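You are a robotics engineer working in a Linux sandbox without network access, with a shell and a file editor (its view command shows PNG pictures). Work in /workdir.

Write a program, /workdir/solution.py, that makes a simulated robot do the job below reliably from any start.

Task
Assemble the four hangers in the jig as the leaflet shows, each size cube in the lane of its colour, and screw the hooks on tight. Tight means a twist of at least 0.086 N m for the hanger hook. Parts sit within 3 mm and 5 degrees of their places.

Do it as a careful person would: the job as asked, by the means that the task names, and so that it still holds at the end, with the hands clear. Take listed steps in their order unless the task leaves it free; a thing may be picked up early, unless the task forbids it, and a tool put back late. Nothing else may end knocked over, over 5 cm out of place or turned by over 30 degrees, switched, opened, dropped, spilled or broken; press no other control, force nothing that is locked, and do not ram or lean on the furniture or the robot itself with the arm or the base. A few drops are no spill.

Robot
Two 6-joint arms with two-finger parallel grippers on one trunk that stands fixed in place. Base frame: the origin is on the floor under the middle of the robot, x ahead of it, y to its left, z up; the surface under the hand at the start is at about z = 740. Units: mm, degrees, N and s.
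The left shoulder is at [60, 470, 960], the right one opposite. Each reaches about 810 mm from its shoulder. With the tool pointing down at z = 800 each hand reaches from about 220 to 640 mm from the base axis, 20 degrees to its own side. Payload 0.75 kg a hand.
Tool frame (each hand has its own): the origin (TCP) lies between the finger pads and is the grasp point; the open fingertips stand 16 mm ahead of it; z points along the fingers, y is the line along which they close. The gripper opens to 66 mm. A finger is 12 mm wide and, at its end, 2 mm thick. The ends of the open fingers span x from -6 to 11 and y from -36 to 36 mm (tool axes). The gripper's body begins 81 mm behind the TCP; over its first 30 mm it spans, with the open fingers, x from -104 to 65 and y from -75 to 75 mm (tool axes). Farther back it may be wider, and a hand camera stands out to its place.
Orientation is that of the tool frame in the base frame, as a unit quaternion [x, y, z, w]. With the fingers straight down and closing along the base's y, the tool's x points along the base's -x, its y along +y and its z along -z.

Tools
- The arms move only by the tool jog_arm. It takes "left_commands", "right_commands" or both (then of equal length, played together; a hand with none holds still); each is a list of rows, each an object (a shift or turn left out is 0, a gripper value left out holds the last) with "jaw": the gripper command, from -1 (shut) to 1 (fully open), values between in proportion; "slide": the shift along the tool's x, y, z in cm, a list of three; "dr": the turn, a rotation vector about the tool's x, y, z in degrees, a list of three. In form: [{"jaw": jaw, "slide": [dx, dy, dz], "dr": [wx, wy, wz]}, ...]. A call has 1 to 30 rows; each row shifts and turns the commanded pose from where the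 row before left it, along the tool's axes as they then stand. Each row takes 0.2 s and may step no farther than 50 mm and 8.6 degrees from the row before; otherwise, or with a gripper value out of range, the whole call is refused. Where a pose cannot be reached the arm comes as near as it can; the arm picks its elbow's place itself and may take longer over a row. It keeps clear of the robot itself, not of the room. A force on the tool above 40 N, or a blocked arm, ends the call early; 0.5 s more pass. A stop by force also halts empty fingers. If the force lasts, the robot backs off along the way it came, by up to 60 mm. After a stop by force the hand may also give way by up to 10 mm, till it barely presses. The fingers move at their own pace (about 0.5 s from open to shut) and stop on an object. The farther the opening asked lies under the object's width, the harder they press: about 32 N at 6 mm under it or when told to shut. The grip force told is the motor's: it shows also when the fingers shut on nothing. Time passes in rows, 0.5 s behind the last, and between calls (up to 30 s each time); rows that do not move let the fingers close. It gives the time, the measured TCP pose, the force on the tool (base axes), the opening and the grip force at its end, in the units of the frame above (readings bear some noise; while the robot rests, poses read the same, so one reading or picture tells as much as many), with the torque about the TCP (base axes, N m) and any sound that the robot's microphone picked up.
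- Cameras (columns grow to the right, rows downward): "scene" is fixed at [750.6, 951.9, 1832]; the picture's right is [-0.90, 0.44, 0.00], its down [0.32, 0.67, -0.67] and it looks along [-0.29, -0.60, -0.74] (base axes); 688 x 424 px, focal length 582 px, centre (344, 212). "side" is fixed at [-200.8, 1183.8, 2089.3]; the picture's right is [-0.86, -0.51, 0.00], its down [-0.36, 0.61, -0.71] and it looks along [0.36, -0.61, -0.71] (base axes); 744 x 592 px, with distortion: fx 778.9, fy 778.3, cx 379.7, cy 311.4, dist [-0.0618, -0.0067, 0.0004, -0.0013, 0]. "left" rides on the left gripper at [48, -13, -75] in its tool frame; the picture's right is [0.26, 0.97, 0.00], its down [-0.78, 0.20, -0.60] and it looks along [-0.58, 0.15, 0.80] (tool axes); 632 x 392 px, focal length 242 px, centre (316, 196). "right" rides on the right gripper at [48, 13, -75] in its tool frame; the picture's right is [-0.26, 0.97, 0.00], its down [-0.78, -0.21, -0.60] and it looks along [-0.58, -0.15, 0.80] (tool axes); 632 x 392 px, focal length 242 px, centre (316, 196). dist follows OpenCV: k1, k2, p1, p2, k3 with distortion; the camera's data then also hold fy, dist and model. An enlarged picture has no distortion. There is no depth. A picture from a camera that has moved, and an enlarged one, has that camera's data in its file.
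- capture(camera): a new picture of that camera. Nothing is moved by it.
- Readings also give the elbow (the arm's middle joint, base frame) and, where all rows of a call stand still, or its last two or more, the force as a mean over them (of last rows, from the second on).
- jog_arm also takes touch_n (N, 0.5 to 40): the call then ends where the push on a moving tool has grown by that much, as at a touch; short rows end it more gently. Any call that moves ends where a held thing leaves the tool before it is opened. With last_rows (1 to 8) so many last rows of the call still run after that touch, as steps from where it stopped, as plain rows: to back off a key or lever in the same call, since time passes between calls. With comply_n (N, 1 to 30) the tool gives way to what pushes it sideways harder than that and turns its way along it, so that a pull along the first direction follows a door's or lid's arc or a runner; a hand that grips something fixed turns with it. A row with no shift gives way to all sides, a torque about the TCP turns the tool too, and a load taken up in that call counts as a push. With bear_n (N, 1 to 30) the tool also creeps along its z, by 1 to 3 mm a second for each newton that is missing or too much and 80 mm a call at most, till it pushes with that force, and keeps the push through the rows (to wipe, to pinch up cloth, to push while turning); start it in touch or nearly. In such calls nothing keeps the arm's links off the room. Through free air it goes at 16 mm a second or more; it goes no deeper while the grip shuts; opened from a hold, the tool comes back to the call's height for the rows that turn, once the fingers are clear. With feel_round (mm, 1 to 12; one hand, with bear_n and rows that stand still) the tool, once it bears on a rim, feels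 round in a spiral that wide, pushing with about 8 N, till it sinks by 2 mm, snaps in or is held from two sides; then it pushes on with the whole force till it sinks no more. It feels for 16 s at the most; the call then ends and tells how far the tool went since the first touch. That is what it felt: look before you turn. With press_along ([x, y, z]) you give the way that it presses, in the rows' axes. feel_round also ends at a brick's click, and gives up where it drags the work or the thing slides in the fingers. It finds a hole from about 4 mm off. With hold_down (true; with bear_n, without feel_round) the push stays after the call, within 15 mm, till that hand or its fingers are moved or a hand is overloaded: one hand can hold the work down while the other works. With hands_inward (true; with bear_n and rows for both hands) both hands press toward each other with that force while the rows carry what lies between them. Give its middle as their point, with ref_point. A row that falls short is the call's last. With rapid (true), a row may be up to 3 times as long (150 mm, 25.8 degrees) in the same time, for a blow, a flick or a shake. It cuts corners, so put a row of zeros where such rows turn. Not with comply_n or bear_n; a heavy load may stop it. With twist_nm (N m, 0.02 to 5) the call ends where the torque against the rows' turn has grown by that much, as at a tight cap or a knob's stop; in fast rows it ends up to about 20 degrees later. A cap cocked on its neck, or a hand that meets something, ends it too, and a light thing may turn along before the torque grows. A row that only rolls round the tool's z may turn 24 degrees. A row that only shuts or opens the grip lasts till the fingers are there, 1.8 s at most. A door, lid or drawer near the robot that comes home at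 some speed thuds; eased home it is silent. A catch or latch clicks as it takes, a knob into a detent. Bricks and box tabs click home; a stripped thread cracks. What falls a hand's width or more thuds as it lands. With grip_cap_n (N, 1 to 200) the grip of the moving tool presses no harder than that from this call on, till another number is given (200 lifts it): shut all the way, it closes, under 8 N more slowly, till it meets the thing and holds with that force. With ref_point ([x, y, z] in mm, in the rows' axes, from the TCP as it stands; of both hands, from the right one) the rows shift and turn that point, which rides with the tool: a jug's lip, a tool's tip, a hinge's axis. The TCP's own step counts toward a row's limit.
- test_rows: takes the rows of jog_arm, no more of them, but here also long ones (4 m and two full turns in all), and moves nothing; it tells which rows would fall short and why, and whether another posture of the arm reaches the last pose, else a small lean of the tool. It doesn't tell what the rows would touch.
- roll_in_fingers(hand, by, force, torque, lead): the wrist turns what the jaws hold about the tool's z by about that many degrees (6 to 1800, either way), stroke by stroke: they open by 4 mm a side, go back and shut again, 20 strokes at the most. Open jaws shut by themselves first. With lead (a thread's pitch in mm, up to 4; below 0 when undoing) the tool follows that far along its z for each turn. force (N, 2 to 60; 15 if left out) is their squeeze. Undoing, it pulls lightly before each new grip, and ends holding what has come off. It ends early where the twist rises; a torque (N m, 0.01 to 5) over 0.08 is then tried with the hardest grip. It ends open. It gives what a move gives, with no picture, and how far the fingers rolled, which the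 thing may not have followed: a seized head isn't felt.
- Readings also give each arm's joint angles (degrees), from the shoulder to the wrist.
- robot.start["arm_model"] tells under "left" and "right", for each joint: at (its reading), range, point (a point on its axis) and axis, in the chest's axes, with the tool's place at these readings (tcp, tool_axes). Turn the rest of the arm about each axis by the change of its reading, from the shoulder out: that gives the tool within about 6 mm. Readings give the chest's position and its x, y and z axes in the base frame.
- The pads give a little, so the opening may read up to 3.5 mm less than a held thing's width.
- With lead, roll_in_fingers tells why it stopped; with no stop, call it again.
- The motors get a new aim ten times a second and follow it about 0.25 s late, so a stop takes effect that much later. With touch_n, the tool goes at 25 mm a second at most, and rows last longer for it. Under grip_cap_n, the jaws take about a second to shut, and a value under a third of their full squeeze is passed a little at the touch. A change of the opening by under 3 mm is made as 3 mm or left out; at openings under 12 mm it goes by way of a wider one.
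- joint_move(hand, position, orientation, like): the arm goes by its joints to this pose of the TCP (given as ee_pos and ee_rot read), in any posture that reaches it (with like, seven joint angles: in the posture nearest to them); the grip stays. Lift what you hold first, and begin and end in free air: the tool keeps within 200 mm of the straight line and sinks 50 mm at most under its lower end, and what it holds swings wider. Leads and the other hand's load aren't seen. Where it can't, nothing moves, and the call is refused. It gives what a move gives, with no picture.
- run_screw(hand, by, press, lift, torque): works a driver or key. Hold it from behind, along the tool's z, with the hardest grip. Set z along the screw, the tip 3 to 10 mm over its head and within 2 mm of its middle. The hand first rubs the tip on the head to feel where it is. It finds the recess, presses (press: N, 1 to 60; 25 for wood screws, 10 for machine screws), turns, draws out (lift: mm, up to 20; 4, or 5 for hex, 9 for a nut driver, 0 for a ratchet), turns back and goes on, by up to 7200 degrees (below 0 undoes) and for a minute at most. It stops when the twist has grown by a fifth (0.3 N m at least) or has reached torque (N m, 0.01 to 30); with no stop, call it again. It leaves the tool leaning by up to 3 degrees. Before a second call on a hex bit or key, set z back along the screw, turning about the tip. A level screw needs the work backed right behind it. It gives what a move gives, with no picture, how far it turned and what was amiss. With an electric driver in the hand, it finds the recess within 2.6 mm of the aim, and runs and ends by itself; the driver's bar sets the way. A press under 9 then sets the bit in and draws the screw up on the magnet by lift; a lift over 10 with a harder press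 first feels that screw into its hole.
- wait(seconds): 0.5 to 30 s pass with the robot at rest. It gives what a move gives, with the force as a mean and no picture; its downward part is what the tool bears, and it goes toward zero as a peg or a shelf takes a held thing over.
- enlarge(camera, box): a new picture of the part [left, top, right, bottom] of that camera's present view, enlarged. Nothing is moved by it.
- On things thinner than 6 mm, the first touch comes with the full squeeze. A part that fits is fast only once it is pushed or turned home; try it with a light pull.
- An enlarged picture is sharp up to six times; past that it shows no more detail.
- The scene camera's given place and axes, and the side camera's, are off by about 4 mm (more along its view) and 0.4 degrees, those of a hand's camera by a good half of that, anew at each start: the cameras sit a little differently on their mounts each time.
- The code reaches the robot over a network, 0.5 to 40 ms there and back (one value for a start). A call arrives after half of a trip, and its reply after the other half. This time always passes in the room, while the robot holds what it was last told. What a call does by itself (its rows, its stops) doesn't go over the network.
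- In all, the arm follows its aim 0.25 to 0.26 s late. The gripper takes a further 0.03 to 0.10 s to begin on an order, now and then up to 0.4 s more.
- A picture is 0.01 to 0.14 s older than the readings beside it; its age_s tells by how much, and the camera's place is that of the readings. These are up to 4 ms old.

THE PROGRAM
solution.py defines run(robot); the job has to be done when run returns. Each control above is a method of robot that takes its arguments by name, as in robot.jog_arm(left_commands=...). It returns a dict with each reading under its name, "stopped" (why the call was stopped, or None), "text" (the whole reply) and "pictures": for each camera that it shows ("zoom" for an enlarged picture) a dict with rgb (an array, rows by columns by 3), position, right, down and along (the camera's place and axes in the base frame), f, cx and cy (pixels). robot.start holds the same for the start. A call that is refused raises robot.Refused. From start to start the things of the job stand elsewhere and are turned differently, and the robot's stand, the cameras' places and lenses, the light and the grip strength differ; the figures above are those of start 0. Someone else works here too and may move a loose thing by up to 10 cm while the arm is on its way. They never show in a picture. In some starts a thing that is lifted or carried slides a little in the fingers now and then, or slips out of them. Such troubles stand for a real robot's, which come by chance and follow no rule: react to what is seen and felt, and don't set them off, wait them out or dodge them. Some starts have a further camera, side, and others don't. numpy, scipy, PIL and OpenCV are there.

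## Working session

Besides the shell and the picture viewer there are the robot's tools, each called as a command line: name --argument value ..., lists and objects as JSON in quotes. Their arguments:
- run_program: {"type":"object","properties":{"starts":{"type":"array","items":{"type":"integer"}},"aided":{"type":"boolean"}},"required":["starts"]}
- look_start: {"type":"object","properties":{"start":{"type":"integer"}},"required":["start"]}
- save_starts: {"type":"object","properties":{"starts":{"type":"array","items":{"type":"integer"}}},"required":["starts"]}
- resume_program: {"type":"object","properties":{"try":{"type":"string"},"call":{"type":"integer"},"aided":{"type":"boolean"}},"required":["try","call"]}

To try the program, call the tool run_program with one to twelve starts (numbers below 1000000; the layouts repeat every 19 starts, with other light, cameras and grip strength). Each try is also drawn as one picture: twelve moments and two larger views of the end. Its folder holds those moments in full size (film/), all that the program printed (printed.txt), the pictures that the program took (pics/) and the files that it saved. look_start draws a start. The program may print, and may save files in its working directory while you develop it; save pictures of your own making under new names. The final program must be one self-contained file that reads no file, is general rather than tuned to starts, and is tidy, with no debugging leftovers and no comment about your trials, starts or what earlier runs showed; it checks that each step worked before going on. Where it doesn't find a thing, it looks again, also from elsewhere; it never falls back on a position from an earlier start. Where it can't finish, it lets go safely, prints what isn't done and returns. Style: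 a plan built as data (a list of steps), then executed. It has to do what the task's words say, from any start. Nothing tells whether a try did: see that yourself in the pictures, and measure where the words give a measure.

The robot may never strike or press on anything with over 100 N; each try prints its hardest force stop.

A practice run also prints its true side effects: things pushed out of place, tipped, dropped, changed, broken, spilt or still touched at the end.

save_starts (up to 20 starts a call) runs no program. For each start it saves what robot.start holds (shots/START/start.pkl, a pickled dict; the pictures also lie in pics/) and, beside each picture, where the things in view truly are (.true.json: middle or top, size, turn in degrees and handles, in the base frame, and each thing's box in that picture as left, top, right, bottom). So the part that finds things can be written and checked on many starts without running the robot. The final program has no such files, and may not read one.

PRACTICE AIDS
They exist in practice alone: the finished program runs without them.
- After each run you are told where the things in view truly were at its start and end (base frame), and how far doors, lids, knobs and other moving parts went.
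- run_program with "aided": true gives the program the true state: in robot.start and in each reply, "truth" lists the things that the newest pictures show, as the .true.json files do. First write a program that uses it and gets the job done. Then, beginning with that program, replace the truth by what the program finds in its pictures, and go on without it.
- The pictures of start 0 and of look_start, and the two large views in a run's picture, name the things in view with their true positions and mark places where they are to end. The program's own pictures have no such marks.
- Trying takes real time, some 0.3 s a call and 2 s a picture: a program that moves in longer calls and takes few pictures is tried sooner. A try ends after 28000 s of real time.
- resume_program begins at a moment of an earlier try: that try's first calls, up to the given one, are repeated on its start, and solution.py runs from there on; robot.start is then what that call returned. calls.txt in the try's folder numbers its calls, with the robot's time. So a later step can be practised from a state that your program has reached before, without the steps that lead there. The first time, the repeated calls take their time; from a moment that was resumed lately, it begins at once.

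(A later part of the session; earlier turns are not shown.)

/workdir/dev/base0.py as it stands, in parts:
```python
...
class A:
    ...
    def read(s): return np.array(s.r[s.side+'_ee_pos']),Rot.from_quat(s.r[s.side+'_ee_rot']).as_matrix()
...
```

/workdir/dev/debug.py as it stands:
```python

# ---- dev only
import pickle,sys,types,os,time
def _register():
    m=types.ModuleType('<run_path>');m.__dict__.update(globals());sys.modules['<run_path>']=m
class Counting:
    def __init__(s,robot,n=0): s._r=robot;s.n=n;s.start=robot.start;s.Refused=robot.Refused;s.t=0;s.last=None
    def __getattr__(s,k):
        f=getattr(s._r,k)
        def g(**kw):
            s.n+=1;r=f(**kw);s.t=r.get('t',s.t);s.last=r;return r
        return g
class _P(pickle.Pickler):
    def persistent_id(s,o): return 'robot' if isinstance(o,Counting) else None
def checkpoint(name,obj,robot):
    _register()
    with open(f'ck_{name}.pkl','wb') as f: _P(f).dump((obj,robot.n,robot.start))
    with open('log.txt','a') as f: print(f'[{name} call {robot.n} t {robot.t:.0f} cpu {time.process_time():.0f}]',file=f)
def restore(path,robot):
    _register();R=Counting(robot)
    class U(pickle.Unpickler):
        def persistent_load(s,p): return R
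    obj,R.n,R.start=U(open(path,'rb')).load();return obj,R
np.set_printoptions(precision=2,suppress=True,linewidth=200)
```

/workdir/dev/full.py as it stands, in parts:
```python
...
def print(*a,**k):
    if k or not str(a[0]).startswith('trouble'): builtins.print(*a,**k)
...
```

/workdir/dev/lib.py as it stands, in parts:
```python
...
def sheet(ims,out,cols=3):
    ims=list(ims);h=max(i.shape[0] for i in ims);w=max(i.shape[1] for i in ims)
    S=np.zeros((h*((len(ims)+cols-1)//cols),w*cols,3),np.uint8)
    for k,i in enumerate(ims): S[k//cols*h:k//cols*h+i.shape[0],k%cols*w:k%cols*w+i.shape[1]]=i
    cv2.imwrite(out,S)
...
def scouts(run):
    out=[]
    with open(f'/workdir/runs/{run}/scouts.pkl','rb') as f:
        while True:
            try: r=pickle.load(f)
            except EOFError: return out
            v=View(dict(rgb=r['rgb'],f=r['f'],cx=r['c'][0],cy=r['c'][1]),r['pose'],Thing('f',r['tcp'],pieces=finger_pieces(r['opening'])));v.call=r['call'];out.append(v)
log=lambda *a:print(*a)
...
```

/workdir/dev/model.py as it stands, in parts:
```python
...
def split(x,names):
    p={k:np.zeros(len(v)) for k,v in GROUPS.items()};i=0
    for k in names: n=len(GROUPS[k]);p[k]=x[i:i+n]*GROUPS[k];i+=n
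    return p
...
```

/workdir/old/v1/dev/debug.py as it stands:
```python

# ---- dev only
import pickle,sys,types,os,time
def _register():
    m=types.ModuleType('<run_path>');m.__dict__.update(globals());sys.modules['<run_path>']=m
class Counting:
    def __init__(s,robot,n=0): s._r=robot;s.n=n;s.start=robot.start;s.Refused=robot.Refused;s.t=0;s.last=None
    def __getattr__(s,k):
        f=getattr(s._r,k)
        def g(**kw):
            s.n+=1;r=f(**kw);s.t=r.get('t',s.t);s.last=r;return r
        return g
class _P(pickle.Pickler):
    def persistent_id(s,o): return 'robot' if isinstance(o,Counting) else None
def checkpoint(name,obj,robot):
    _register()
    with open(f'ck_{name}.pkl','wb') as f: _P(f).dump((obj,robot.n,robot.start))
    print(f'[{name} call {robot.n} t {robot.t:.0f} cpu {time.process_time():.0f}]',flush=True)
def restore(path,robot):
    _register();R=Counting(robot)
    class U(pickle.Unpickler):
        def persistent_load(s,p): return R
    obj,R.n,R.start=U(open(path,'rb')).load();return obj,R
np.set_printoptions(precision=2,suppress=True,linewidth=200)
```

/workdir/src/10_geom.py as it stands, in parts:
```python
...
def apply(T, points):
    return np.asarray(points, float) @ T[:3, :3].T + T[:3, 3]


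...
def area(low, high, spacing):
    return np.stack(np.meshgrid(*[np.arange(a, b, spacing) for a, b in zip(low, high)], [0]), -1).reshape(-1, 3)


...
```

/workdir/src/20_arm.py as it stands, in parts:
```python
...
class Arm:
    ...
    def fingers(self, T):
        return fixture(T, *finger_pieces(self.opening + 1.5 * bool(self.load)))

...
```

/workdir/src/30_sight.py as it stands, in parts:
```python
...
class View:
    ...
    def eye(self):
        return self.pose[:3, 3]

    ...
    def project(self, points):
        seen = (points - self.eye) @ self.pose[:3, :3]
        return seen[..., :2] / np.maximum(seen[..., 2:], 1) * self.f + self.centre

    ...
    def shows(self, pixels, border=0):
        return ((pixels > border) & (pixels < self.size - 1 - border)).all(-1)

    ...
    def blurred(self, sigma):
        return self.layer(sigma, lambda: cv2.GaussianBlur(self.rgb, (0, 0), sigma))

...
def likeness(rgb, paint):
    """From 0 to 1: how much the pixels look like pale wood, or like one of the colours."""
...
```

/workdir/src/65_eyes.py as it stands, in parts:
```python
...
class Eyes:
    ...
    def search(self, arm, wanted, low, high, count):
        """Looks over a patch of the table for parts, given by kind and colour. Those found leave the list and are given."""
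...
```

```bash
cd /workdir; sed -n 70,135p src/35_find.py; python3 - <<'E'
exec(open('/workdir/dev/lib.py').read())
S=scouts('049_start208')
print(type(S[0]))
sheet([(s.rgb if hasattr(s,'rgb') else s[1].rgb if isinstance(s,tuple) else s['rgb']).astype(np.uint8) for s in S[:4]],'/tmp/s.png',2)
E
```

```text
    return (T, fit) if fit.agreeing > 50 and fit.share > 0.5 else None


def skeleton(corners, spacing):
    """Points along a line through the corners, and its direction at each."""
    corners = np.array(corners, float)
    found = [(a + share * (b - a), unit(b - a)) for a, b in zip(corners, corners[1:])
             for count in [max(1, round(np.linalg.norm(b - a) / spacing))] for share in (np.arange(count) + 0.5) / count]
    return np.array(found).transpose(1, 0, 2)


# The middle line of a part, how far beside it the ground shows, points just within and past its ends, and a point on its axis.
ENDS = [(0, y, 10) for y in (-116, 116, -134, 134)]
SKELETONS = {
    'bar': (skeleton([(0, -110, 6), (0, 110, 6)], 20), 15, ENDS, 6),
    'yoke': (skeleton([(0, -110, 12), (0, -30, 43), (0, 30, 43), (0, 110, 12)], 20), 19, ENDS, 43),
    'hook': (skeleton([piece.corners[0] for piece in SHAPES['hook'][2:]] + [SHAPES['hook'][-1].corners[1]], 10), 7, [], 17),
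}


def presence(view, kind, points):
    """How much the picture looks like that kind of part at the points; below zero where they are not in sight."""
    def make():
        if kind == 'hook':
            grey = shades(view.blurred(0.6))[..., 0]
            found = ramp(cv2.morphologyEx(grey, cv2.MORPH_GRADIENT, np.ones((3, 3))), 0.1, 0.45)
        else:
            found = likeness(view.blurred(0.8), 'wood')
        found = cv2.GaussianBlur(found, (0, 0), 0.8)
        for piece in view.fingers.pieces:
            cv2.fillConvexPoly(found, cv2.convexHull(view.project(apply(view.fingers.pose, piece.corners)).astype(np.int32)), -1)
        found[[0, -1]] = found[:, [0, -1]] = -1
        return found

    pixels = np.clip(view.project(points) + 0.5, 0, view.size - 1).astype(int)
    return view.layer((kind == 'hook', 'presence'), make)[pixels[..., 1], pixels[..., 0]]


def scan(views, kind, places):
    """Poses at which the pictures may show a part of that kind standing on one of the places, the likeliest first."""
    (line, directions), beside, ends, height = SKELETONS[kind]
    spots = places[:, None] + np.r_[[height * UP], ring(1.6 * beside, height, 8)]
    places = places[np.any([(found[:, 0] > 0.3) & (found[:, 1:].mean(1) < 0.7)
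                            for found in (presence(view, kind, spots) for view in views)], axis=0)]
    yaws, scores = degrees(0, 345, 15) if kind == 'hook' else degrees(-90, 85, 5), []
    for R in map(rot_z, yaws):
        points = places[:, None] + np.r_[line, np.reshape(ends, (-1, 3))] @ R.T
        middles = points[:, :len(line)]
        total, count = np.full(points.shape[:2], 0.06), np.full(points.shape[:2], 0.2)
        for view in views:
            aside = beside * unit(np.cross(directions @ R.T, middles - view.eye))
            value, left, right = (presence(view, kind, where) for where in (points, middles + aside, middles - aside))
            seen = value >= 0
            seen[:, :len(line)] &= np.minimum(left, right) >= 0
            total += seen * np.c_[value[:, :len(line)] * (1 - np.maximum(left, right)), value[:, len(line):][:, :2],
                                  1 - value[:, len(line) + 2:]]
            count += seen
        along, at_ends = np.split(total / count, [len(line)], axis=1)
        scores.append(along.mean(1) * ramp(at_ends, 0.2, 0.55).prod(1))
    best, turn = np.max(scores, axis=0), np.argmax(scores, axis=0)
    while best.max(initial=0) > (0.36 if kind == 'hook' else 0.5):
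        index = best.argmax()
        yield flat_pose(places[index], yaws[turn[index]])
        best[np.linalg.norm(places - places[index], axis=1) < 12] = 0


<class '__main__.View'>
```

View /tmp/s.png

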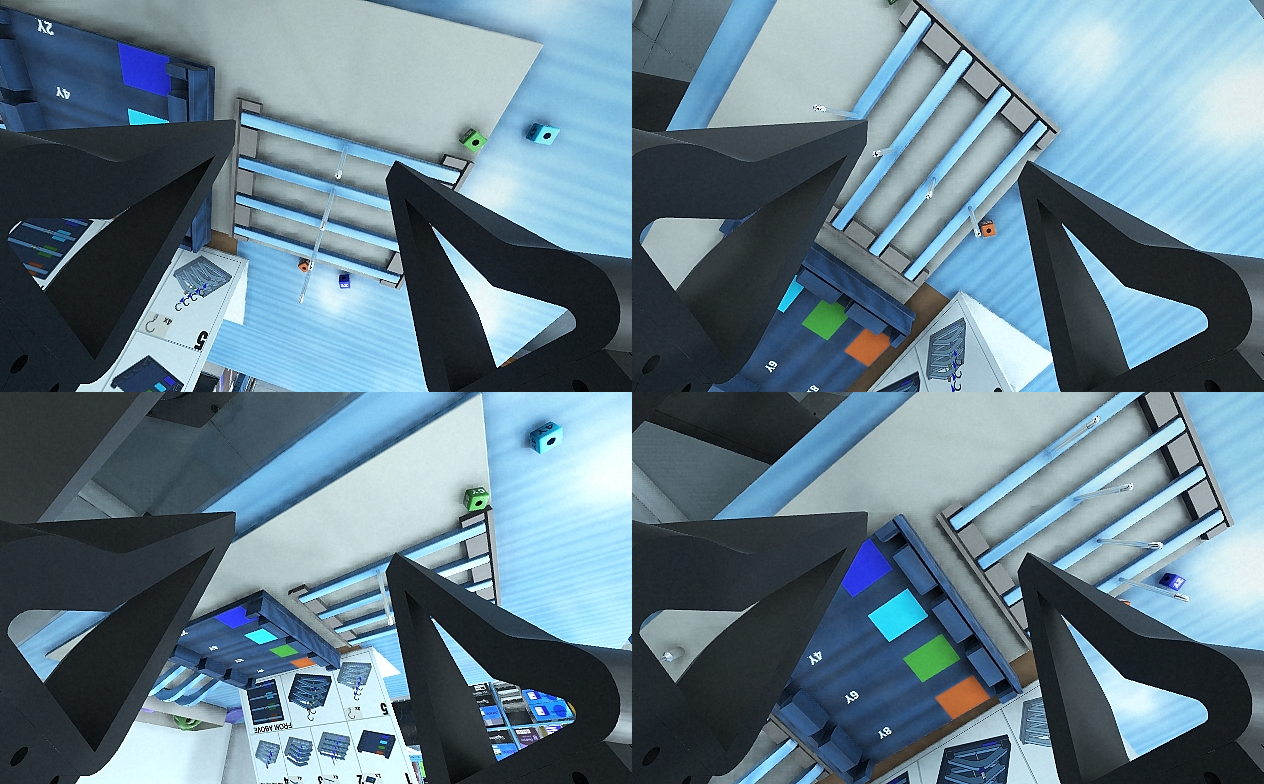

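```bash
cd /workdir; python3 - <<'E'
exec(open('/workdir/dev/lib.py').read())
S=scouts('049_start208')
v=S[1]
for name,p in (('bar',(490,333+60,764)),('bar',(545,333-60,764)),('tray',(517,333+60,752)),('tray',(380,300,752)),('table',(700,450,740))):
    for v in S[:4]:
        px=v.project(np.array(p,float))
        if v.shows(px): 
            c=v.blurred(.8)[int(px[1]),int(px[0])];print(name,c.round(),likeness(c,'wood').round(2))
sheet([np.repeat((likeness(v.blurred(.8),'wood')*255)[...,None],3,2).astype(np.uint8) for v in S[:2]]+[v.rgb[...,::-1].astype(np.uint8) for v in S[:2]],'/tmp/s.png',2)
E
```

```text
bar [240. 215. 154.] 1.0
bar [243. 211. 140.] 1.0
bar [77. 69. 55.] 0.98
bar [244. 239. 212.] 0.55
bar [237. 204. 139.] 1.0
bar [245. 212. 140.] 1.0
bar [254. 233. 162.] 1.0
bar [37. 33. 27.] 0.1
tray [192. 189. 170.] 0.4
tray [197. 195. 176.] 0.39
tray [41. 36. 26.] 0.83
tray [198. 193. 176.] 0.26
tray [197. 197. 178.] 0.38
tray [203. 200. 182.] 0.34
tray [220. 217. 199.] 0.28
tray [206. 204. 185.] 0.36
table [240. 212. 158.] 1.0
table [231. 191. 126.] 1.0
table [38. 32. 23.] 0.72
table [247. 243. 221.] 0.35
```

View /tmp/s.png

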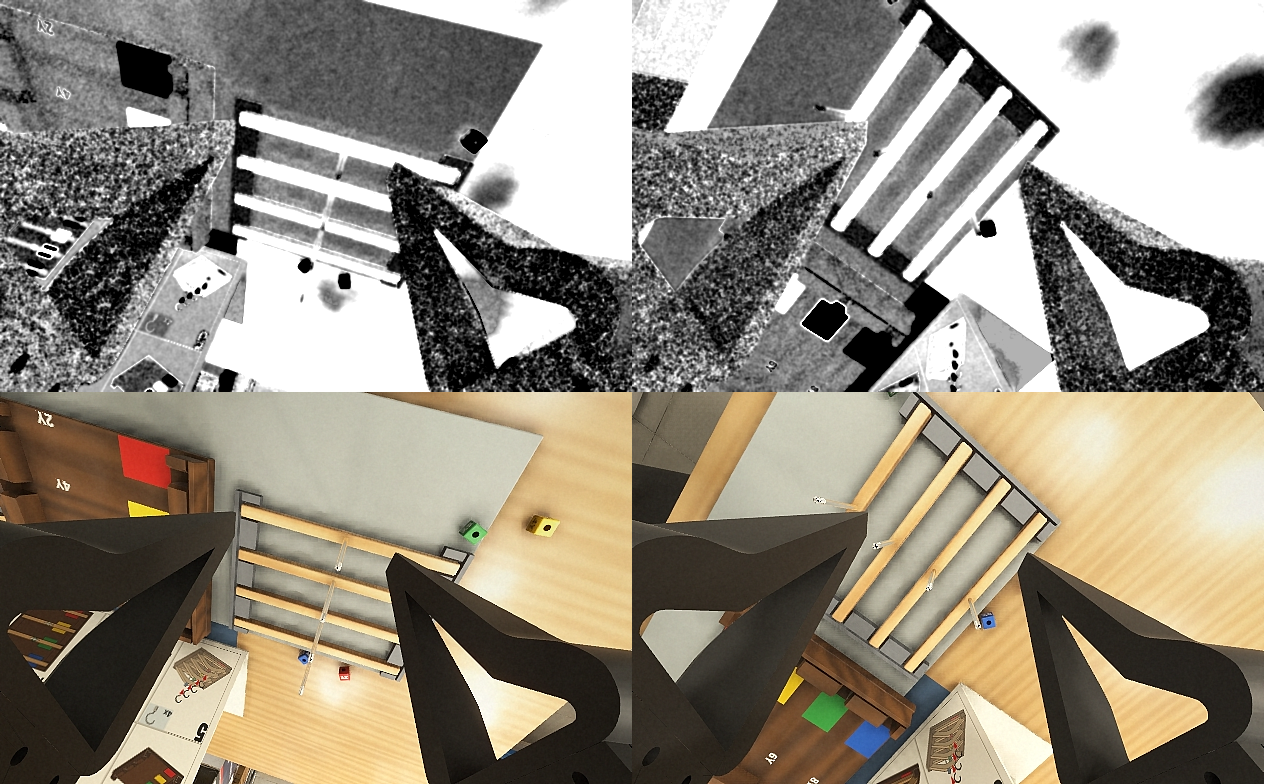

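```bash
cd /workdir; ls shots | tr '\n' ' '; cat > /tmp/wb.py <<'E'
exec(open('/workdir/dev/lib.py').read())
import glob,os,re
def mask(v):
    m=np.zeros(v.rgb.shape[:2],np.uint8)
    for piece in v.fingers.pieces:
        cv2.fillConvexPoly(m,cv2.convexHull(v.project(apply(v.fingers.pose,piece.corners)).astype(np.int32)),1)
    return cv2.erode(m,np.ones((9,9)))>0
seen=set()
for d in sorted(glob.glob('/workdir/runs/04[2789]*')+glob.glob('/workdir/runs/03*')):
    run=os.path.basename(d);s=run.split('start')[1]
    if s in seen or not os.path.exists(d+'/scouts.pkl'): continue
    L=open(d+'/log.txt').read();m=re.search(r'bench \[ *([\d.]+) +([\d.]+)',L)
    if not m and s!='208': continue
    seen.add(s);bx,by=(float(m[1]),float(m[2])) if m else (517.5,333)
    S=scouts(run);out=''
    for side in (1,-1):
        V=[v for v in S[:16] if np.sign(v.eye[1]-by+300)==side][:3];F=[];T=[];W=[]
        if not V: continue
        y0=by if side>0 else by-606
        for v in V:
            k=mask(v);px=v.rgb[k];px=px[px.sum(1)<np.percentile(px.sum(1),60)];F.append(px.mean(0))
            for lst,P in ((T,area((bx-200,y0-110),(bx-115,y0+110),10)),(W,np.array([(bx+x,y0+y) for x in(-82.5,-27.5,27.5,82.5) for y in(-90,-70,70,90)]))):
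                P=np.c_[P[:,:2],np.full(len(P),752 if lst is T else 764 if side>0 else 782)];p=v.project(P);ok=v.shows(p,2);p=p[ok].astype(int);p=p[~cv2.dilate(k.astype(np.uint8),np.ones((21,21)))[p[:,1],p[:,0]].astype(bool)]
                lst+=list(v.blurred(.8)[p[:,1],p[:,0]])
        f,t,w=np.mean(F,0),np.median(T,0),np.median(W,0)
        r=lambda c:f'{c[0]/c[1]:.2f},{c[2]/c[1]:.2f}'
        out+=f' | f{f[1]:3.0f} {r(f)} t{t[1]:3.0f} {r(t)} t/f {r(t/f)} w{w[1]:3.0f} {r(w)}'
    print(s.rjust(3),out)
E
python3 /tmp/wb.py 2>&1 | grep -v Warn
```

```text
0 1 10 11 12 13 14 15 16 17 18 2 3 4 5 6 7 8 9   0  | f 25 1.10,0.90 t163 0.97,0.99 t/f 0.89,1.10 w171 1.25,0.68 | f 22 1.11,0.90 t109 1.01,0.96 t/f 0.91,1.07 w108 1.19,0.75
  2  | f 29 1.04,0.93 t192 0.94,1.01 t/f 0.91,1.09 w198 1.18,0.69 | f 28 1.07,0.95 t144 0.98,1.00 t/f 0.92,1.05 w170 1.24,0.72
  3  | f 26 1.02,0.95 t181 0.93,1.02 t/f 0.91,1.08 w194 1.14,0.73 | f 27 1.10,0.91 t128 1.00,0.97 t/f 0.91,1.06 w127 1.32,0.76
  5  | f 29 1.11,0.91 t168 0.98,0.99 t/f 0.89,1.09 w188 1.24,0.68 | f 29 1.06,0.94 t133 0.98,0.99 t/f 0.92,1.06 w 68 1.42,0.75
  6  | f 24 1.13,0.84 t170 0.99,0.95 t/f 0.88,1.13 w187 1.19,0.71 | f 16 1.19,0.79 t 90 1.05,0.89 t/f 0.88,1.12 w117 1.32,0.65
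  9  | f 26 1.06,0.90 t147 0.96,0.98 t/f 0.91,1.09 w170 1.20,0.69 | f 30 1.14,0.85 t141 1.04,0.91 t/f 0.91,1.07 w 92 1.38,0.64
  1  | f 19 1.16,0.90 t134 1.00,1.00 t/f 0.86,1.11 w148 1.28,0.70 | f 23 1.08,0.94 t122 0.99,1.00 t/f 0.92,1.06 w115 1.37,0.67
 11  | f 34 1.03,1.02 t195 0.95,1.06 t/f 0.92,1.03 w202 1.08,0.83 | f 39 0.99,0.99 t189 0.93,1.03 t/f 0.94,1.04 w194 1.11,0.79
 12  | f 34 1.12,0.94 t182 1.01,1.00 t/f 0.90,1.07 w195 1.23,0.71 | f 29 1.13,0.87 t135 1.03,0.93 t/f 0.91,1.07 w165 1.20,0.70
 14  | f 26 1.15,0.84 t153 1.03,0.93 t/f 0.89,1.10 w173 1.31,0.64 | f 27 1.08,0.87 t131 1.00,0.92 t/f 0.93,1.06 w113 1.37,0.61
 15  | f 49 1.15,0.90 t254 1.00,0.98 t/f 0.87,1.09 w255 1.00,0.80 | f 40 1.08,0.96 t174 1.00,1.00 t/f 0.93,1.04 w111 1.31,0.74
  4  | f 27 1.10,0.88 t184 0.99,0.96 t/f 0.90,1.10 w194 1.22,0.69 | f 27 1.06,0.90 t143 0.98,0.96 t/f 0.92,1.06 w 97 1.34,0.68
100  | f 26 1.14,0.91 t162 1.00,1.00 t/f 0.88,1.10 w179 1.25,0.69 | f 26 1.00,1.07 t127 0.94,1.09 t/f 0.93,1.02 w 71 1.24,0.87
101  | f 24 1.09,0.94 t163 0.97,1.01 t/f 0.90,1.08 w168 1.22,0.72 | f 32 1.05,0.97 t143 0.97,1.02 t/f 0.92,1.05 w176 1.23,0.72
102  | f 32 1.15,0.90 t169 1.02,0.98 t/f 0.89,1.09 w210 1.18,0.72 | f 36 1.14,0.91 t157 1.04,0.95 t/f 0.92,1.05 w212 1.17,0.71
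104  | f 28 1.14,0.91 t160 1.02,0.98 t/f 0.90,1.09 w167 1.24,0.80 | f 28 1.13,0.90 t134 1.03,0.95 t/f 0.91,1.06 w128 1.35,0.68
108  | f 25 1.12,0.89 t158 0.99,0.98 t/f 0.88,1.11 w165 1.26,0.67 | f 32 1.05,0.95 t135 0.98,0.99 t/f 0.93,1.04 w125 1.32,0.68
111  | f 31 1.15,0.90 t189 1.01,0.99 t/f 0.88,1.10 w208 1.12,0.76 | f 31 1.16,0.90 t157 1.05,0.95 t/f 0.90,1.06 w 91 1.43,0.69
113  | f 29 1.21,0.89 t178 1.07,0.96 t/f 0.88,1.08 w191 1.31,0.69 | f 25 1.13,0.87 t120 1.02,0.95 t/f 0.90,1.08 w145 1.30,0.69
 95  | f 30 1.11,0.89 t167 0.99,0.97 t/f 0.90,1.08 w185 1.21,0.68 | f 21 1.08,0.90 t115 1.00,0.96 t/f 0.92,1.07 w113 1.30,0.68
 97  | f 31 1.03,0.94 t178 0.93,1.01 t/f 0.91,1.08 w190 1.19,0.70 | f 22 1.00,0.97 t123 0.93,1.02 t/f 0.93,1.05 w123 1.23,0.73
 98  | f 29 1.04,0.96 t187 0.96,1.01 t/f 0.92,1.05 w203 1.18,0.74 | f 28 0.99,1.00 t142 0.92,1.05 t/f 0.93,1.05 w158 1.16,0.85
 13  | f 30 1.27,0.84 t185 1.10,0.93 t/f 0.86,1.12 w202 1.26,0.65 | f 31 0.94,0.98 t152 0.91,1.01 t/f 0.96,1.03 w158 1.15,0.71
200  | f 24 1.10,0.89 t168 0.98,0.98 t/f 0.88,1.11 w174 1.23,0.68 | f 27 1.12,0.90 t131 1.03,0.96 t/f 0.92,1.06 w162 1.29,0.67
202  | f 23 1.10,0.93 t149 0.97,1.03 t/f 0.88,1.11 w167 1.22,0.72 | f 22 1.05,0.96 t107 0.96,1.01 t/f 0.91,1.05 w144 1.20,0.75
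203  | f 29 1.11,0.92 t162 1.00,0.99 t/f 0.90,1.08 w174 1.26,0.68 | f 31 1.09,0.94 t146 1.01,0.99 t/f 0.93,1.05 w135 1.36,0.68
204  | f 26 1.12,0.89 t151 1.01,0.97 t/f 0.90,1.09 w155 1.27,0.75 | f 31 1.15,0.90 t146 1.04,0.95 t/f 0.91,1.06 w132 1.41,0.64
206  | f 30 1.08,0.99 t167 0.97,1.05 t/f 0.90,1.07 w196 1.20,0.75 | f 33 1.02,1.04 t156 0.95,1.06 t/f 0.93,1.03 w103 1.26,0.77
208  | f 35 1.13,0.81 t202 1.01,0.91 t/f 0.89,1.12 w223 1.10,0.70
211  | f 28 1.03,0.96 t172 0.95,1.02 t/f 0.91,1.07 w179 1.20,0.71 | f 21 1.01,0.98 t110 0.94,1.02 t/f 0.93,1.05 w126 1.08,0.74
214  | f 38 1.08,0.95 t214 0.97,1.02 t/f 0.90,1.07 w231 1.10,0.75 | f 29 1.12,0.93 t158 1.01,0.98 t/f 0.90,1.06 w 75 1.36,0.71
215  | f 27 1.12,0.90 t184 1.00,0.99 t/f 0.89,1.09 w208 1.16,0.73 | f 37 1.07,0.92 t178 1.00,0.96 t/f 0.93,1.04 w191 1.22,0.70
216  | f 31 1.13,0.86 t178 1.01,0.95 t/f 0.89,1.10 w198 1.25,0.67 | f 25 1.06,0.90 t137 0.98,0.95 t/f 0.93,1.06 w138 1.25,0.69
```

save_starts --starts '[300,301,302,303,304,305,306,307,308,309,310,311,312,313,314,315,316,317,318,319]'

```text
shots/300: start.pkl, pics/000_scene.true.json, pics/000_right.true.json, pics/000_left.true.json, pics/000_side.true.json
shots/301: start.pkl, pics/000_scene.true.json, pics/000_right.true.json, pics/000_left.true.json, pics/000_side.true.json
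shots/302: start.pkl, pics/000_scene.true.json, pics/000_right.true.json, pics/000_left.true.json, pics/000_side.true.json
shots/303: start.pkl, pics/000_scene.true.json, pics/000_right.true.json, pics/000_left.true.json, pics/000_side.true.json
shots/304: start.pkl, pics/000_scene.true.json, pics/000_right.true.json, pics/000_left.true.json, pics/000_side.true.json
shots/305: start.pkl, pics/000_scene.true.json, pics/000_right.true.json, pics/000_left.true.json, pics/000_side.true.json
shots/306: start.pkl, pics/000_scene.true.json, pics/000_right.true.json, pics/000_left.true.json, pics/000_side.true.json
shots/307: start.pkl, pics/000_scene.true.json, pics/000_right.true.json, pics/000_left.true.json, pics/000_side.true.json
shots/308: start.pkl, pics/000_scene.true.json, pics/000_right.true.json, pics/000_left.true.json, pics/000_side.true.json
shots/309: start.pkl, pics/000_scene.true.json, pics/000_right.true.json, pics/000_left.true.json, pics/000_side.true.json
shots/310: start.pkl, pics/000_scene.true.json, pics/000_right.true.json, pics/000_left.true.json, pics/000_side.true.json
shots/311: start.pkl, pics/000_scene.true.json, pics/000_right.true.json, pics/000_left.true.json, pics/000_side.true.json
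shots/312: start.pkl, pics/000_scene.true.json, pics/000_right.true.json, pics/000_left.true.json, pics/000_side.true.json
shots/313: start.pkl, pics/000_scene.true.json, pics/000_right.true.json, pics/000_left.true.json, pics/000_side.true.json
shots/314: start.pkl, pics/000_scene.true.json, pics/000_right.true.json, pics/000_left.true.json, pics/000_side.true.json
shots/315: start.pkl, pics/000_scene.true.json, pics/000_right.true.json, pics/000_left.true.json, pics/000_side.true.json
shots/316: start.pkl, pics/000_scene.true.json, pics/000_right.true.json, pics/000_left.true.json, pics/000_side.true.json
shots/317: start.pkl, pics/000_scene.true.json, pics/000_right.true.json, pics/000_left.true.json, pics/000_side.true.json
shots/318: start.pkl, pics/000_scene.true.json, pics/000_right.true.json, pics/000_left.true.json, pics/000_side.true.json
shots/319: start.pkl, pics/000_scene.true.json, pics/000_right.true.json, pics/000_left.true.json, pics/000_side.true.json
```

save_starts --starts '[320,321,322,323,324,325,326,327,328,329,330,331,332,333,334,335,336,337,338,208]'

```text
shots/320: start.pkl, pics/000_scene.true.json, pics/000_right.true.json, pics/000_left.true.json, pics/000_side.true.json
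shots/321: start.pkl, pics/000_scene.true.json, pics/000_right.true.json, pics/000_left.true.json, pics/000_side.true.json
shots/322: start.pkl, pics/000_scene.true.json, pics/000_right.true.json, pics/000_left.true.json, pics/000_side.true.json
shots/323: start.pkl, pics/000_scene.true.json, pics/000_right.true.json, pics/000_left.true.json, pics/000_side.true.json
shots/324: start.pkl, pics/000_scene.true.json, pics/000_right.true.json, pics/000_left.true.json, pics/000_side.true.json
shots/325: start.pkl, pics/000_scene.true.json, pics/000_right.true.json, pics/000_left.true.json, pics/000_side.true.json
shots/326: start.pkl, pics/000_scene.true.json, pics/000_right.true.json, pics/000_left.true.json, pics/000_side.true.json
shots/327: start.pkl, pics/000_scene.true.json, pics/000_right.true.json, pics/000_left.true.json, pics/000_side.true.json
shots/328: start.pkl, pics/000_scene.true.json, pics/000_right.true.json, pics/000_left.true.json, pics/000_side.true.json
shots/329: start.pkl, pics/000_scene.true.json, pics/000_right.true.json, pics/000_left.true.json, pics/000_side.true.json
shots/330: start.pkl, pics/000_scene.true.json, pics/000_right.true.json, pics/000_left.true.json, pics/000_side.true.json
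shots/331: start.pkl, pics/000_scene.true.json, pics/000_right.true.json, pics/000_left.true.json, pics/000_side.true.json
shots/332: start.pkl, pics/000_scene.true.json, pics/000_right.true.json, pics/000_left.true.json, pics/000_side.true.json
shots/333: start.pkl, pics/000_scene.true.json, pics/000_right.true.json, pics/000_left.true.json, pics/000_side.true.json
shots/334: start.pkl, pics/000_scene.true.json, pics/000_right.true.json, pics/000_left.true.json, pics/000_side.true.json
shots/335: start.pkl, pics/000_scene.true.json, pics/000_right.true.json, pics/000_left.true.json, pics/000_side.true.json
shots/336: start.pkl, pics/000_scene.true.json, pics/000_right.true.json, pics/000_left.true.json, pics/000_side.true.json
shots/337: start.pkl, pics/000_scene.true.json, pics/000_right.true.json, pics/000_left.true.json, pics/000_side.true.json
shots/338: start.pkl, pics/000_scene.true.json, pics/000_right.true.json, pics/000_left.true.json, pics/000_side.true.json
shots/208: start.pkl, pics/000_scene.true.json, pics/000_right.true.json, pics/000_left.true.json, pics/000_side.true.json
```

```bash
cd /workdir; ls; wc src/*.py; cat mk.sh; cat sum.sh; cat /tmp/wb.py
```

```text
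__pycache__
dev
dump.py
ev.sh
mk.sh
mont.py
old
p.sh
pics
runs
shots
solution.py
src
start0
sum.sh
   151    533   3761 src/10_geom.py
   189   1217   8546 src/15_shapes.py
   222   1356  11329 src/20_arm.py
   233   1523  11836 src/30_sight.py
   176   1335  10027 src/35_find.py
   114    845   7139 src/36_strays.py
    54    281   2321 src/40_calib.py
   171   1051   8663 src/50_cell.py
   268   2193  14631 src/60_plan.py
   403   2901  23653 src/65_eyes.py
   404   2385  19898 src/70_hands.py
   209   1105   9785 src/80_job.py
  2594  16725 131589 total
#!/bin/bash
# mk.sh probe [checkpoint-file] [last step]
cd /workdir; (cat src/*.py dev/debug.py dev/aid.py; echo "RESUME='${2:+/workdir/runs/$2}';STOP='$3'"; cat dev/$1.py) > solution.py; python3 -m py_compile solution.py
#!/bin/bash
# sum.sh RUN-PREFIX : troubles, skews and verdicts of a batch
for d in runs/$1_start*; do echo "== ${d#runs/}"; grep -E "TROUBLE|FAILED|NOT |SHORT|STUCK|DROPPED|ERROR" $d/log.txt | sed -E 's/^ *[0-9]+ +([0-9]+) f[0-9]+ +/\1 /; s/ +/ /g' | cut -c1-110 | awk '{k=$0; sub(/^[0-9]+ /,"",k); if(k!=p) printf "%s; ", $0; p=k} END{print ""}' | cut -c1-${2:-900}; grep SKEW $d/log.txt | awk '{printf "%s %s/%s ", substr($5,1,1),$6,$8} END{print ""}'; done
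exec(open('/workdir/dev/lib.py').read())
import glob,os,re
def mask(v):
    m=np.zeros(v.rgb.shape[:2],np.uint8)
    for piece in v.fingers.pieces:
        cv2.fillConvexPoly(m,cv2.convexHull(v.project(apply(v.fingers.pose,piece.corners)).astype(np.int32)),1)
    return cv2.erode(m,np.ones((9,9)))>0
seen=set()
for d in sorted(glob.glob('/workdir/runs/04[2789]*')+glob.glob('/workdir/runs/03*')):
    run=os.path.basename(d);s=run.split('start')[1]
    if s in seen or not os.path.exists(d+'/scouts.pkl'): continue
    L=open(d+'/log.txt').read();m=re.search(r'bench \[ *([\d.]+) +([\d.]+)',L)
    if not m and s!='208': continue
    seen.add(s);bx,by=(float(m[1]),float(m[2])) if m else (517.5,333)
    S=scouts(run);out=''
    for side in (1,-1):
        V=[v for v in S[:16] if np.sign(v.eye[1]-by+300)==side][:3];F=[];T=[];W=[]
        if not V: continue
        y0=by if side>0 else by-606
        for v in V:
            k=mask(v);px=v.rgb[k];px=px[px.sum(1)<np.percentile(px.sum(1),60)];F.append(px.mean(0))
            for lst,P in ((T,area((bx-200,y0-110),(bx-115,y0+110),10)),(W,np.array([(bx+x,y0+y) for x in(-82.5,-27.5,27.5,82.5) for y in(-90,-70,70,90)]))):
                P=np.c_[P[:,:2],np.full(len(P),752 if lst is T else 764 if side>0 else 782)];p=v.project(P);ok=v.shows(p,2);p=p[ok].astype(int);p=p[~cv2.dilate(k.astype(np.uint8),np.ones((21,21)))[p[:,1],p[:,0]].astype(bool)]
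                lst+=list(v.blurred(.8)[p[:,1],p[:,0]])
        f,t,w=np.mean(F,0),np.median(T,0),np.median(W,0)
        r=lambda c:f'{c[0]/c[1]:.2f},{c[2]/c[1]:.2f}'
        out+=f' | f{f[1]:3.0f} {r(f)} t{t[1]:3.0f} {r(t)} t/f {r(t/f)} w{w[1]:3.0f} {r(w)}'
    print(s.rjust(3),out)
```

```bash
cd /workdir; cat src/30_sight.py
```

```text
# ---------------------------------------------------------------- pictures

class View:
    """A picture with the true pose of its camera, and the fingers that stand in it."""

    def __init__(self, picture, T, fingers=None):
        self.rgb = np.asarray(picture['rgb'], np.float32)
        self.f, self.centre = picture['f'], np.array([picture['cx'], picture['cy']]) - 0.5
        self.size = np.array(self.rgb.shape[1::-1])
        self.pose, self.fingers = T, fingers
        self.layers = {}

    @property
    def eye(self):
        return self.pose[:3, 3]

    def depth(self, points):
        return (points - self.eye) @ self.pose[:3, 2]

    def project(self, points):
        seen = (points - self.eye) @ self.pose[:3, :3]
        return seen[..., :2] / np.maximum(seen[..., 2:], 1) * self.f + self.centre

    def rays(self, pixels):
        flat = (np.asarray(pixels, float) - self.centre) / self.f
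        return np.concatenate([flat, np.ones_like(flat[..., :1])], -1) @ self.pose[:3, :3].T

    def shows(self, pixels, border=0):
        return ((pixels > border) & (pixels < self.size - 1 - border)).all(-1)

    def hit(self, pixels, z):
        """Where the pixels' rays meet the level plane at height z."""
        rays = self.rays(pixels)
        return self.eye + rays * ((z - self.eye[2]) / np.minimum(rays[..., 2:], -1e-3))

    def layer(self, name, make):
        if name not in self.layers:
            self.layers[name] = make()
        return self.layers[name]

    def blurred(self, sigma):
        return self.layer(sigma, lambda: cv2.GaussianBlur(self.rgb, (0, 0), sigma))

    def tint(self, paint):
        return self.layer(paint, lambda: tint(self.blurred(0.7), paint))


def look(arm, target=None, span=None):
    """A picture by the arm's camera; with a target, enlarged to show span (mm) round it."""
    picture, whole = None, arm.whole_view
    if target is not None:
        seen = apply(inv(arm.tcp @ arm.lens), target)
        size = np.array(whole['rgb'].shape[1::-1])
        half = size / 2 * np.clip(span * whole['f'] / max(seen[2], 1) / size[1], 1 / 6, 1)
        middle = np.clip(seen[:2] / max(seen[2], 1) * whole['f'] + [whole['cx'], whole['cy']], half, size - half)
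        if half[0] < 0.45 * size[0]:
            frame = np.r_[middle - half, middle + half].tolist()
            picture = arm.robot.enlarge(camera=arm.side, box=frame)['pictures']['zoom']
    picture = picture or arm.robot.capture(camera=arm.side)['pictures'][arm.side]
    return View(picture, arm.tcp @ arm.lens, arm.fingers(arm.tcp))


def tint(rgb, colour):
    """How strongly the pixels lean to a colour: about 0.4 or more for the colour itself, about 0 for all else."""
    r, g, b = np.moveaxis(rgb, -1, 0)
    lean = {'red': lambda: np.minimum(r - g, r - 2.5 * g + 1.5 * b),
            'yellow': lambda: np.minimum(r - b, g - b - 1.3 * (r - g)),
            'green': lambda: g - np.maximum(r, b),
            'blue': lambda: b - np.maximum(r, g)}[colour]()
    return np.maximum(lean, 0) / (rgb.max(-1) + 30)


def likeness(rgb, paint):
    """From 0 to 1: how much the pixels look like pale wood, or like one of the colours."""
    if paint in COLOURS:
        return ramp(tint(rgb, paint), 0.08, 0.28)
    r, g, b = np.moveaxis(rgb, -1, 0)
    hue = ramp((g - b) / (r + 25), 0.05, 0.14) * ramp((g - b) / (np.maximum(r - b, 0) + 6), 0.33, 0.48) * ramp(r - g, -12, -2)
    return np.maximum(hue, 0.7 * ramp(np.minimum(r, g), 235, 250))


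def shades(rgb):
    """Brightness and colour, on scales on which a clear edge is a step of about one."""
    r, g, b = np.moveaxis(np.log(rgb + 14), -1, 0)
    return np.stack([(r + g + b) * 0.8, (r - g) * 5, (g - b) * 5], -1)


def sample(image, pixels):
    flat = pixels.reshape(len(pixels), -1, 2).astype(np.float32)
    return cv2.remap(image, flat[..., 0], flat[..., 1], cv2.INTER_LINEAR).reshape(pixels.shape[:-1] + image.shape[2:])


# ---------------------------------------------------------------- fitting shapes to pictures

STEPS = 6       # kept as candidates for each point of an outline


def outline(view, pieces, T, spacing=4.0):
    """Points on the outline of the pieces (in their frame), its outward normals in the picture, and their paints."""
    eye = apply(inv(T), view.eye)
    rims = []
    for piece in pieces:
        world, first = apply(T, piece.corners), piece.corners[:3]
        if view.depth(world).min() < 15 or (
                piece.paint == 'hole' and unit(np.cross(*np.diff(first, axis=0))) @ unit(eye - first[0]) < 0.2):
            continue
        pixels = view.project(world)
        order = cv2.convexHull(pixels.astype(np.float32), returnPoints=False)[:, 0]
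        a, b = piece.corners[order], piece.corners[np.roll(order, -1)]
        along = pixels[np.roll(order, -1)] - pixels[order]
        lengths = np.linalg.norm(along, axis=1)
        ends = np.cumsum(lengths)
        marks = np.arange(spacing / 2, ends[-1], spacing)
        k = np.searchsorted(ends, marks)
        outward = unit(np.cross(b - eye, a - eye))
        points = b[k] + ((ends[k] - marks) / lengths[k])[:, None] * (a[k] - b[k]) + piece.radius * outward[k]
        shown = view.shows(view.project(apply(T, points)), 4)
        rims.append((piece, outward, points[shown], unit(along[k][shown, ::-1] * (1, -1)), outward[k][shown]))
    found = [(np.zeros((0, 3)), np.zeros((0, 2)), np.zeros(0, str))]
    for piece, _, points, normals, away in rims:
        probes = points - eye + away * np.linalg.norm(points - eye, axis=1, keepdims=True) * 1.5 / view.f
        free = np.ones(len(points), bool)
        for other, outward, *_ in rims:
            if other is not piece and other.paint == piece.paint and len(outward) > 2:
                free &= (probes @ outward.T).max(1, initial=-math.inf) > other.radius
        found.append((points[free], normals[free], np.full(free.sum(), piece.paint)))
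    return [np.concatenate(column) for column in zip(*found)]


def steps_across(view, pixels, normals, paints, reach):
    """The best few steps in the picture along each normal, within reach (pixels): their offsets and strengths."""
    stride = float(np.clip(round(np.median(reach) / 25), 1, 3))
    count = math.ceil(min(reach.max() / stride, 70)) + 8
    offsets = np.arange(-count, count + 1) * stride
    lines = pixels[:, None] + offsets[:, None] * normals[:, None]
    sideways = 1.5 * stride * normals[:, None, ::-1] * (1, -1)
    rgb = sum(sample(view.blurred(0.6 * stride), lines + k * sideways) for k in (-1, 0, 1)) / 3
    shade = shades(rgb)
    jump = np.linalg.norm(np.roll(shade, 1, 1) - np.roll(shade, -1, 1), axis=2)
    strength = jump ** 2 / (jump ** 2 + 0.2 ** 2)
    within, without = np.roll(rgb, 3, 1), np.roll(rgb, -3, 1)
    for paint in set(paints):
        rows = paints == paint
        if paint == 'wood' or paint in COLOURS:
            strength[rows] *= 0.1 + 0.9 * likeness(within[rows], paint) * (1 - 0.7 * likeness(without[rows], paint))
        elif paint == 'hole':
            strength[rows] *= 1.5 * ramp(shades(without[rows])[..., 0] - shades(within[rows])[..., 0], 0, 1)
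        elif paint != 'cone':
            beyond = np.max([np.roll(jump[rows], -k, 1) for k in (4, 5, 6, 7)], axis=0)
            strength[rows] *= 1 - 0.75 * ramp(beyond / (jump[rows] + 0.1), 0.3, 1)
    light = (rgb / 255) ** 1.4 * 255        # the scale on which a blurred edge is steepest at its true place
    jump = np.linalg.norm(np.roll(light, 1, 1) - np.roll(light, -1, 1), axis=2)
    before, after = np.roll(jump, 1, 1), np.roll(jump, -1, 1)
    strength *= (jump > before) & (jump >= after) & (abs(offsets) <= np.minimum(reach, offsets[-9])[:, None]) & view.shows(lines, 3)
    offsets = offsets + stride * np.clip(0.5 * (after - before) / (2 * jump - before - after + 1e-6), -0.5, 0.5)
    best = np.argsort(-strength, axis=1)[:, :STEPS]
    return np.take_along_axis(offsets, best, 1), np.take_along_axis(strength, best, 1)


@dataclass
class Sight:
    """A view, the pose at which a thing is expected in it, and what may stand in front of the thing."""
    view: View
    pose: np.ndarray
    screens: tuple = ()

    def evidence(self, pieces, x, doubt):
        """For each point of the outline: how it moves with a nudge, where it is found, how surely, and how sharply."""
        view, T = self.view, nudged(self.pose, x)
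        points, normals, paints = outline(view, pieces, T)
        shown = ~Obstacles([view.fingers, *self.screens]).hide(view.eye, apply(T, points))
        points, normals, paints = points[shown], normals[shown], paints[shown]
        if not len(points):
            return np.zeros((0, 6)), np.zeros((0, STEPS)), np.zeros((0, STEPS)), np.zeros(0)
        J = slopes(lambda y: (view.project(apply(nudged(self.pose, y), points)) * normals).sum(1), x)
        sharp = np.maximum(0.6, 0.11 * view.f / view.depth(apply(T, points)))
        reach = 2.5 * np.sqrt(((J @ doubt) * J).sum(1)) + 3 * sharp
        offsets, strengths = steps_across(view, view.project(apply(T, points)), normals, paints, reach)
        return J, offsets + (J @ x)[:, None], strengths, sharp


@dataclass
class Fit:
    nudge: np.ndarray       # of the expected pose
    weight: np.ndarray      # its inverse covariance, from the pictures alone
    agreeing: float         # points of the outline that were found
    sought: int
    score: float            # how likely the fit is, on a log scale, for each point sought

    @property
    def share(self):
        return self.agreeing / max(self.sought, 1)


def track(sights, pieces, spread, tries=48):
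    """Fits the pieces to their outlines in the sights. The spread (mm, degrees; own axes) tells how far off they may be."""
    spread = np.array(spread) * [1, 1, 1, RAD, RAD, RAD]
    prior, doubt, x = np.diag(spread ** -2.0), np.diag(spread ** 2), np.zeros(6)
    draws = np.random.default_rng(0).normal(size=(tries, 6))
    draws[0] = 0
    for shrink, count in ((0.09, tries), (0.1, tries // 3), (1, 1)):
        J, found, strengths, sharp = map(np.concatenate, zip(*[sight.evidence(pieces, x, doubt) for sight in sights]))
        if len(J) < 8:
            return Fit(np.zeros(6), np.zeros((6, 6)), 0, len(J), -math.inf)
        xs = x + draws[:count] @ np.linalg.cholesky(doubt).T
        wide = np.sqrt(((J @ doubt) * J).sum(1))
        products = (J[:, :, None] * J[:, None]).reshape(-1, 36)
        for share in np.r_[0.4 * 0.75 ** np.arange(9), 0, 0, 0]:
            scale = np.hypot(sharp, share * wide)
            near = strengths * np.exp(-0.5 * ((found - (xs @ J.T)[..., None]) / scale[:, None]) ** 2)
            total = near.sum(2) + 0.12
            trust = near / (total * 4 * scale ** 2)[..., None]
            weights = (trust.sum(2) @ products).reshape(-1, 6, 6)
            xs = np.linalg.solve(weights + prior, ((trust * found).sum(2) @ J)[..., None])[..., 0]
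        scores = np.log(total).sum(1) - 2 * ((xs @ prior) * xs).sum(1)
        best = np.argmax(scores)
        x, doubt = xs[best], doubt * shrink
    return Fit(x, weights[best], float((1 - 0.12 / total[best]).sum()), len(J), scores[best] / len(J))


def blobs(view, colour, z):
    """Middle and area, on the level plane at z, of each whole blob of a colour."""
    masks = [(view.tint(colour) > level).astype(np.uint8) for level in (0.18, 0.27, 0.36, 0.45)]
    found = []
    for contour in [c for mask in masks for c in cv2.findContours(mask, cv2.RETR_EXTERNAL, cv2.CHAIN_APPROX_NONE)[0]]:
        if len(contour) >= 8 and view.shows(contour[:, 0], 1).all():
            moments = cv2.moments(view.hit(cv2.convexHull(contour)[:, 0], z)[:, :2].astype(np.float32))
            if moments['m00'] > 1:
                found.append((np.array([moments['m10'] / moments['m00'], moments['m01'] / moments['m00'], z]),
                              moments['m00']))
    return found
```

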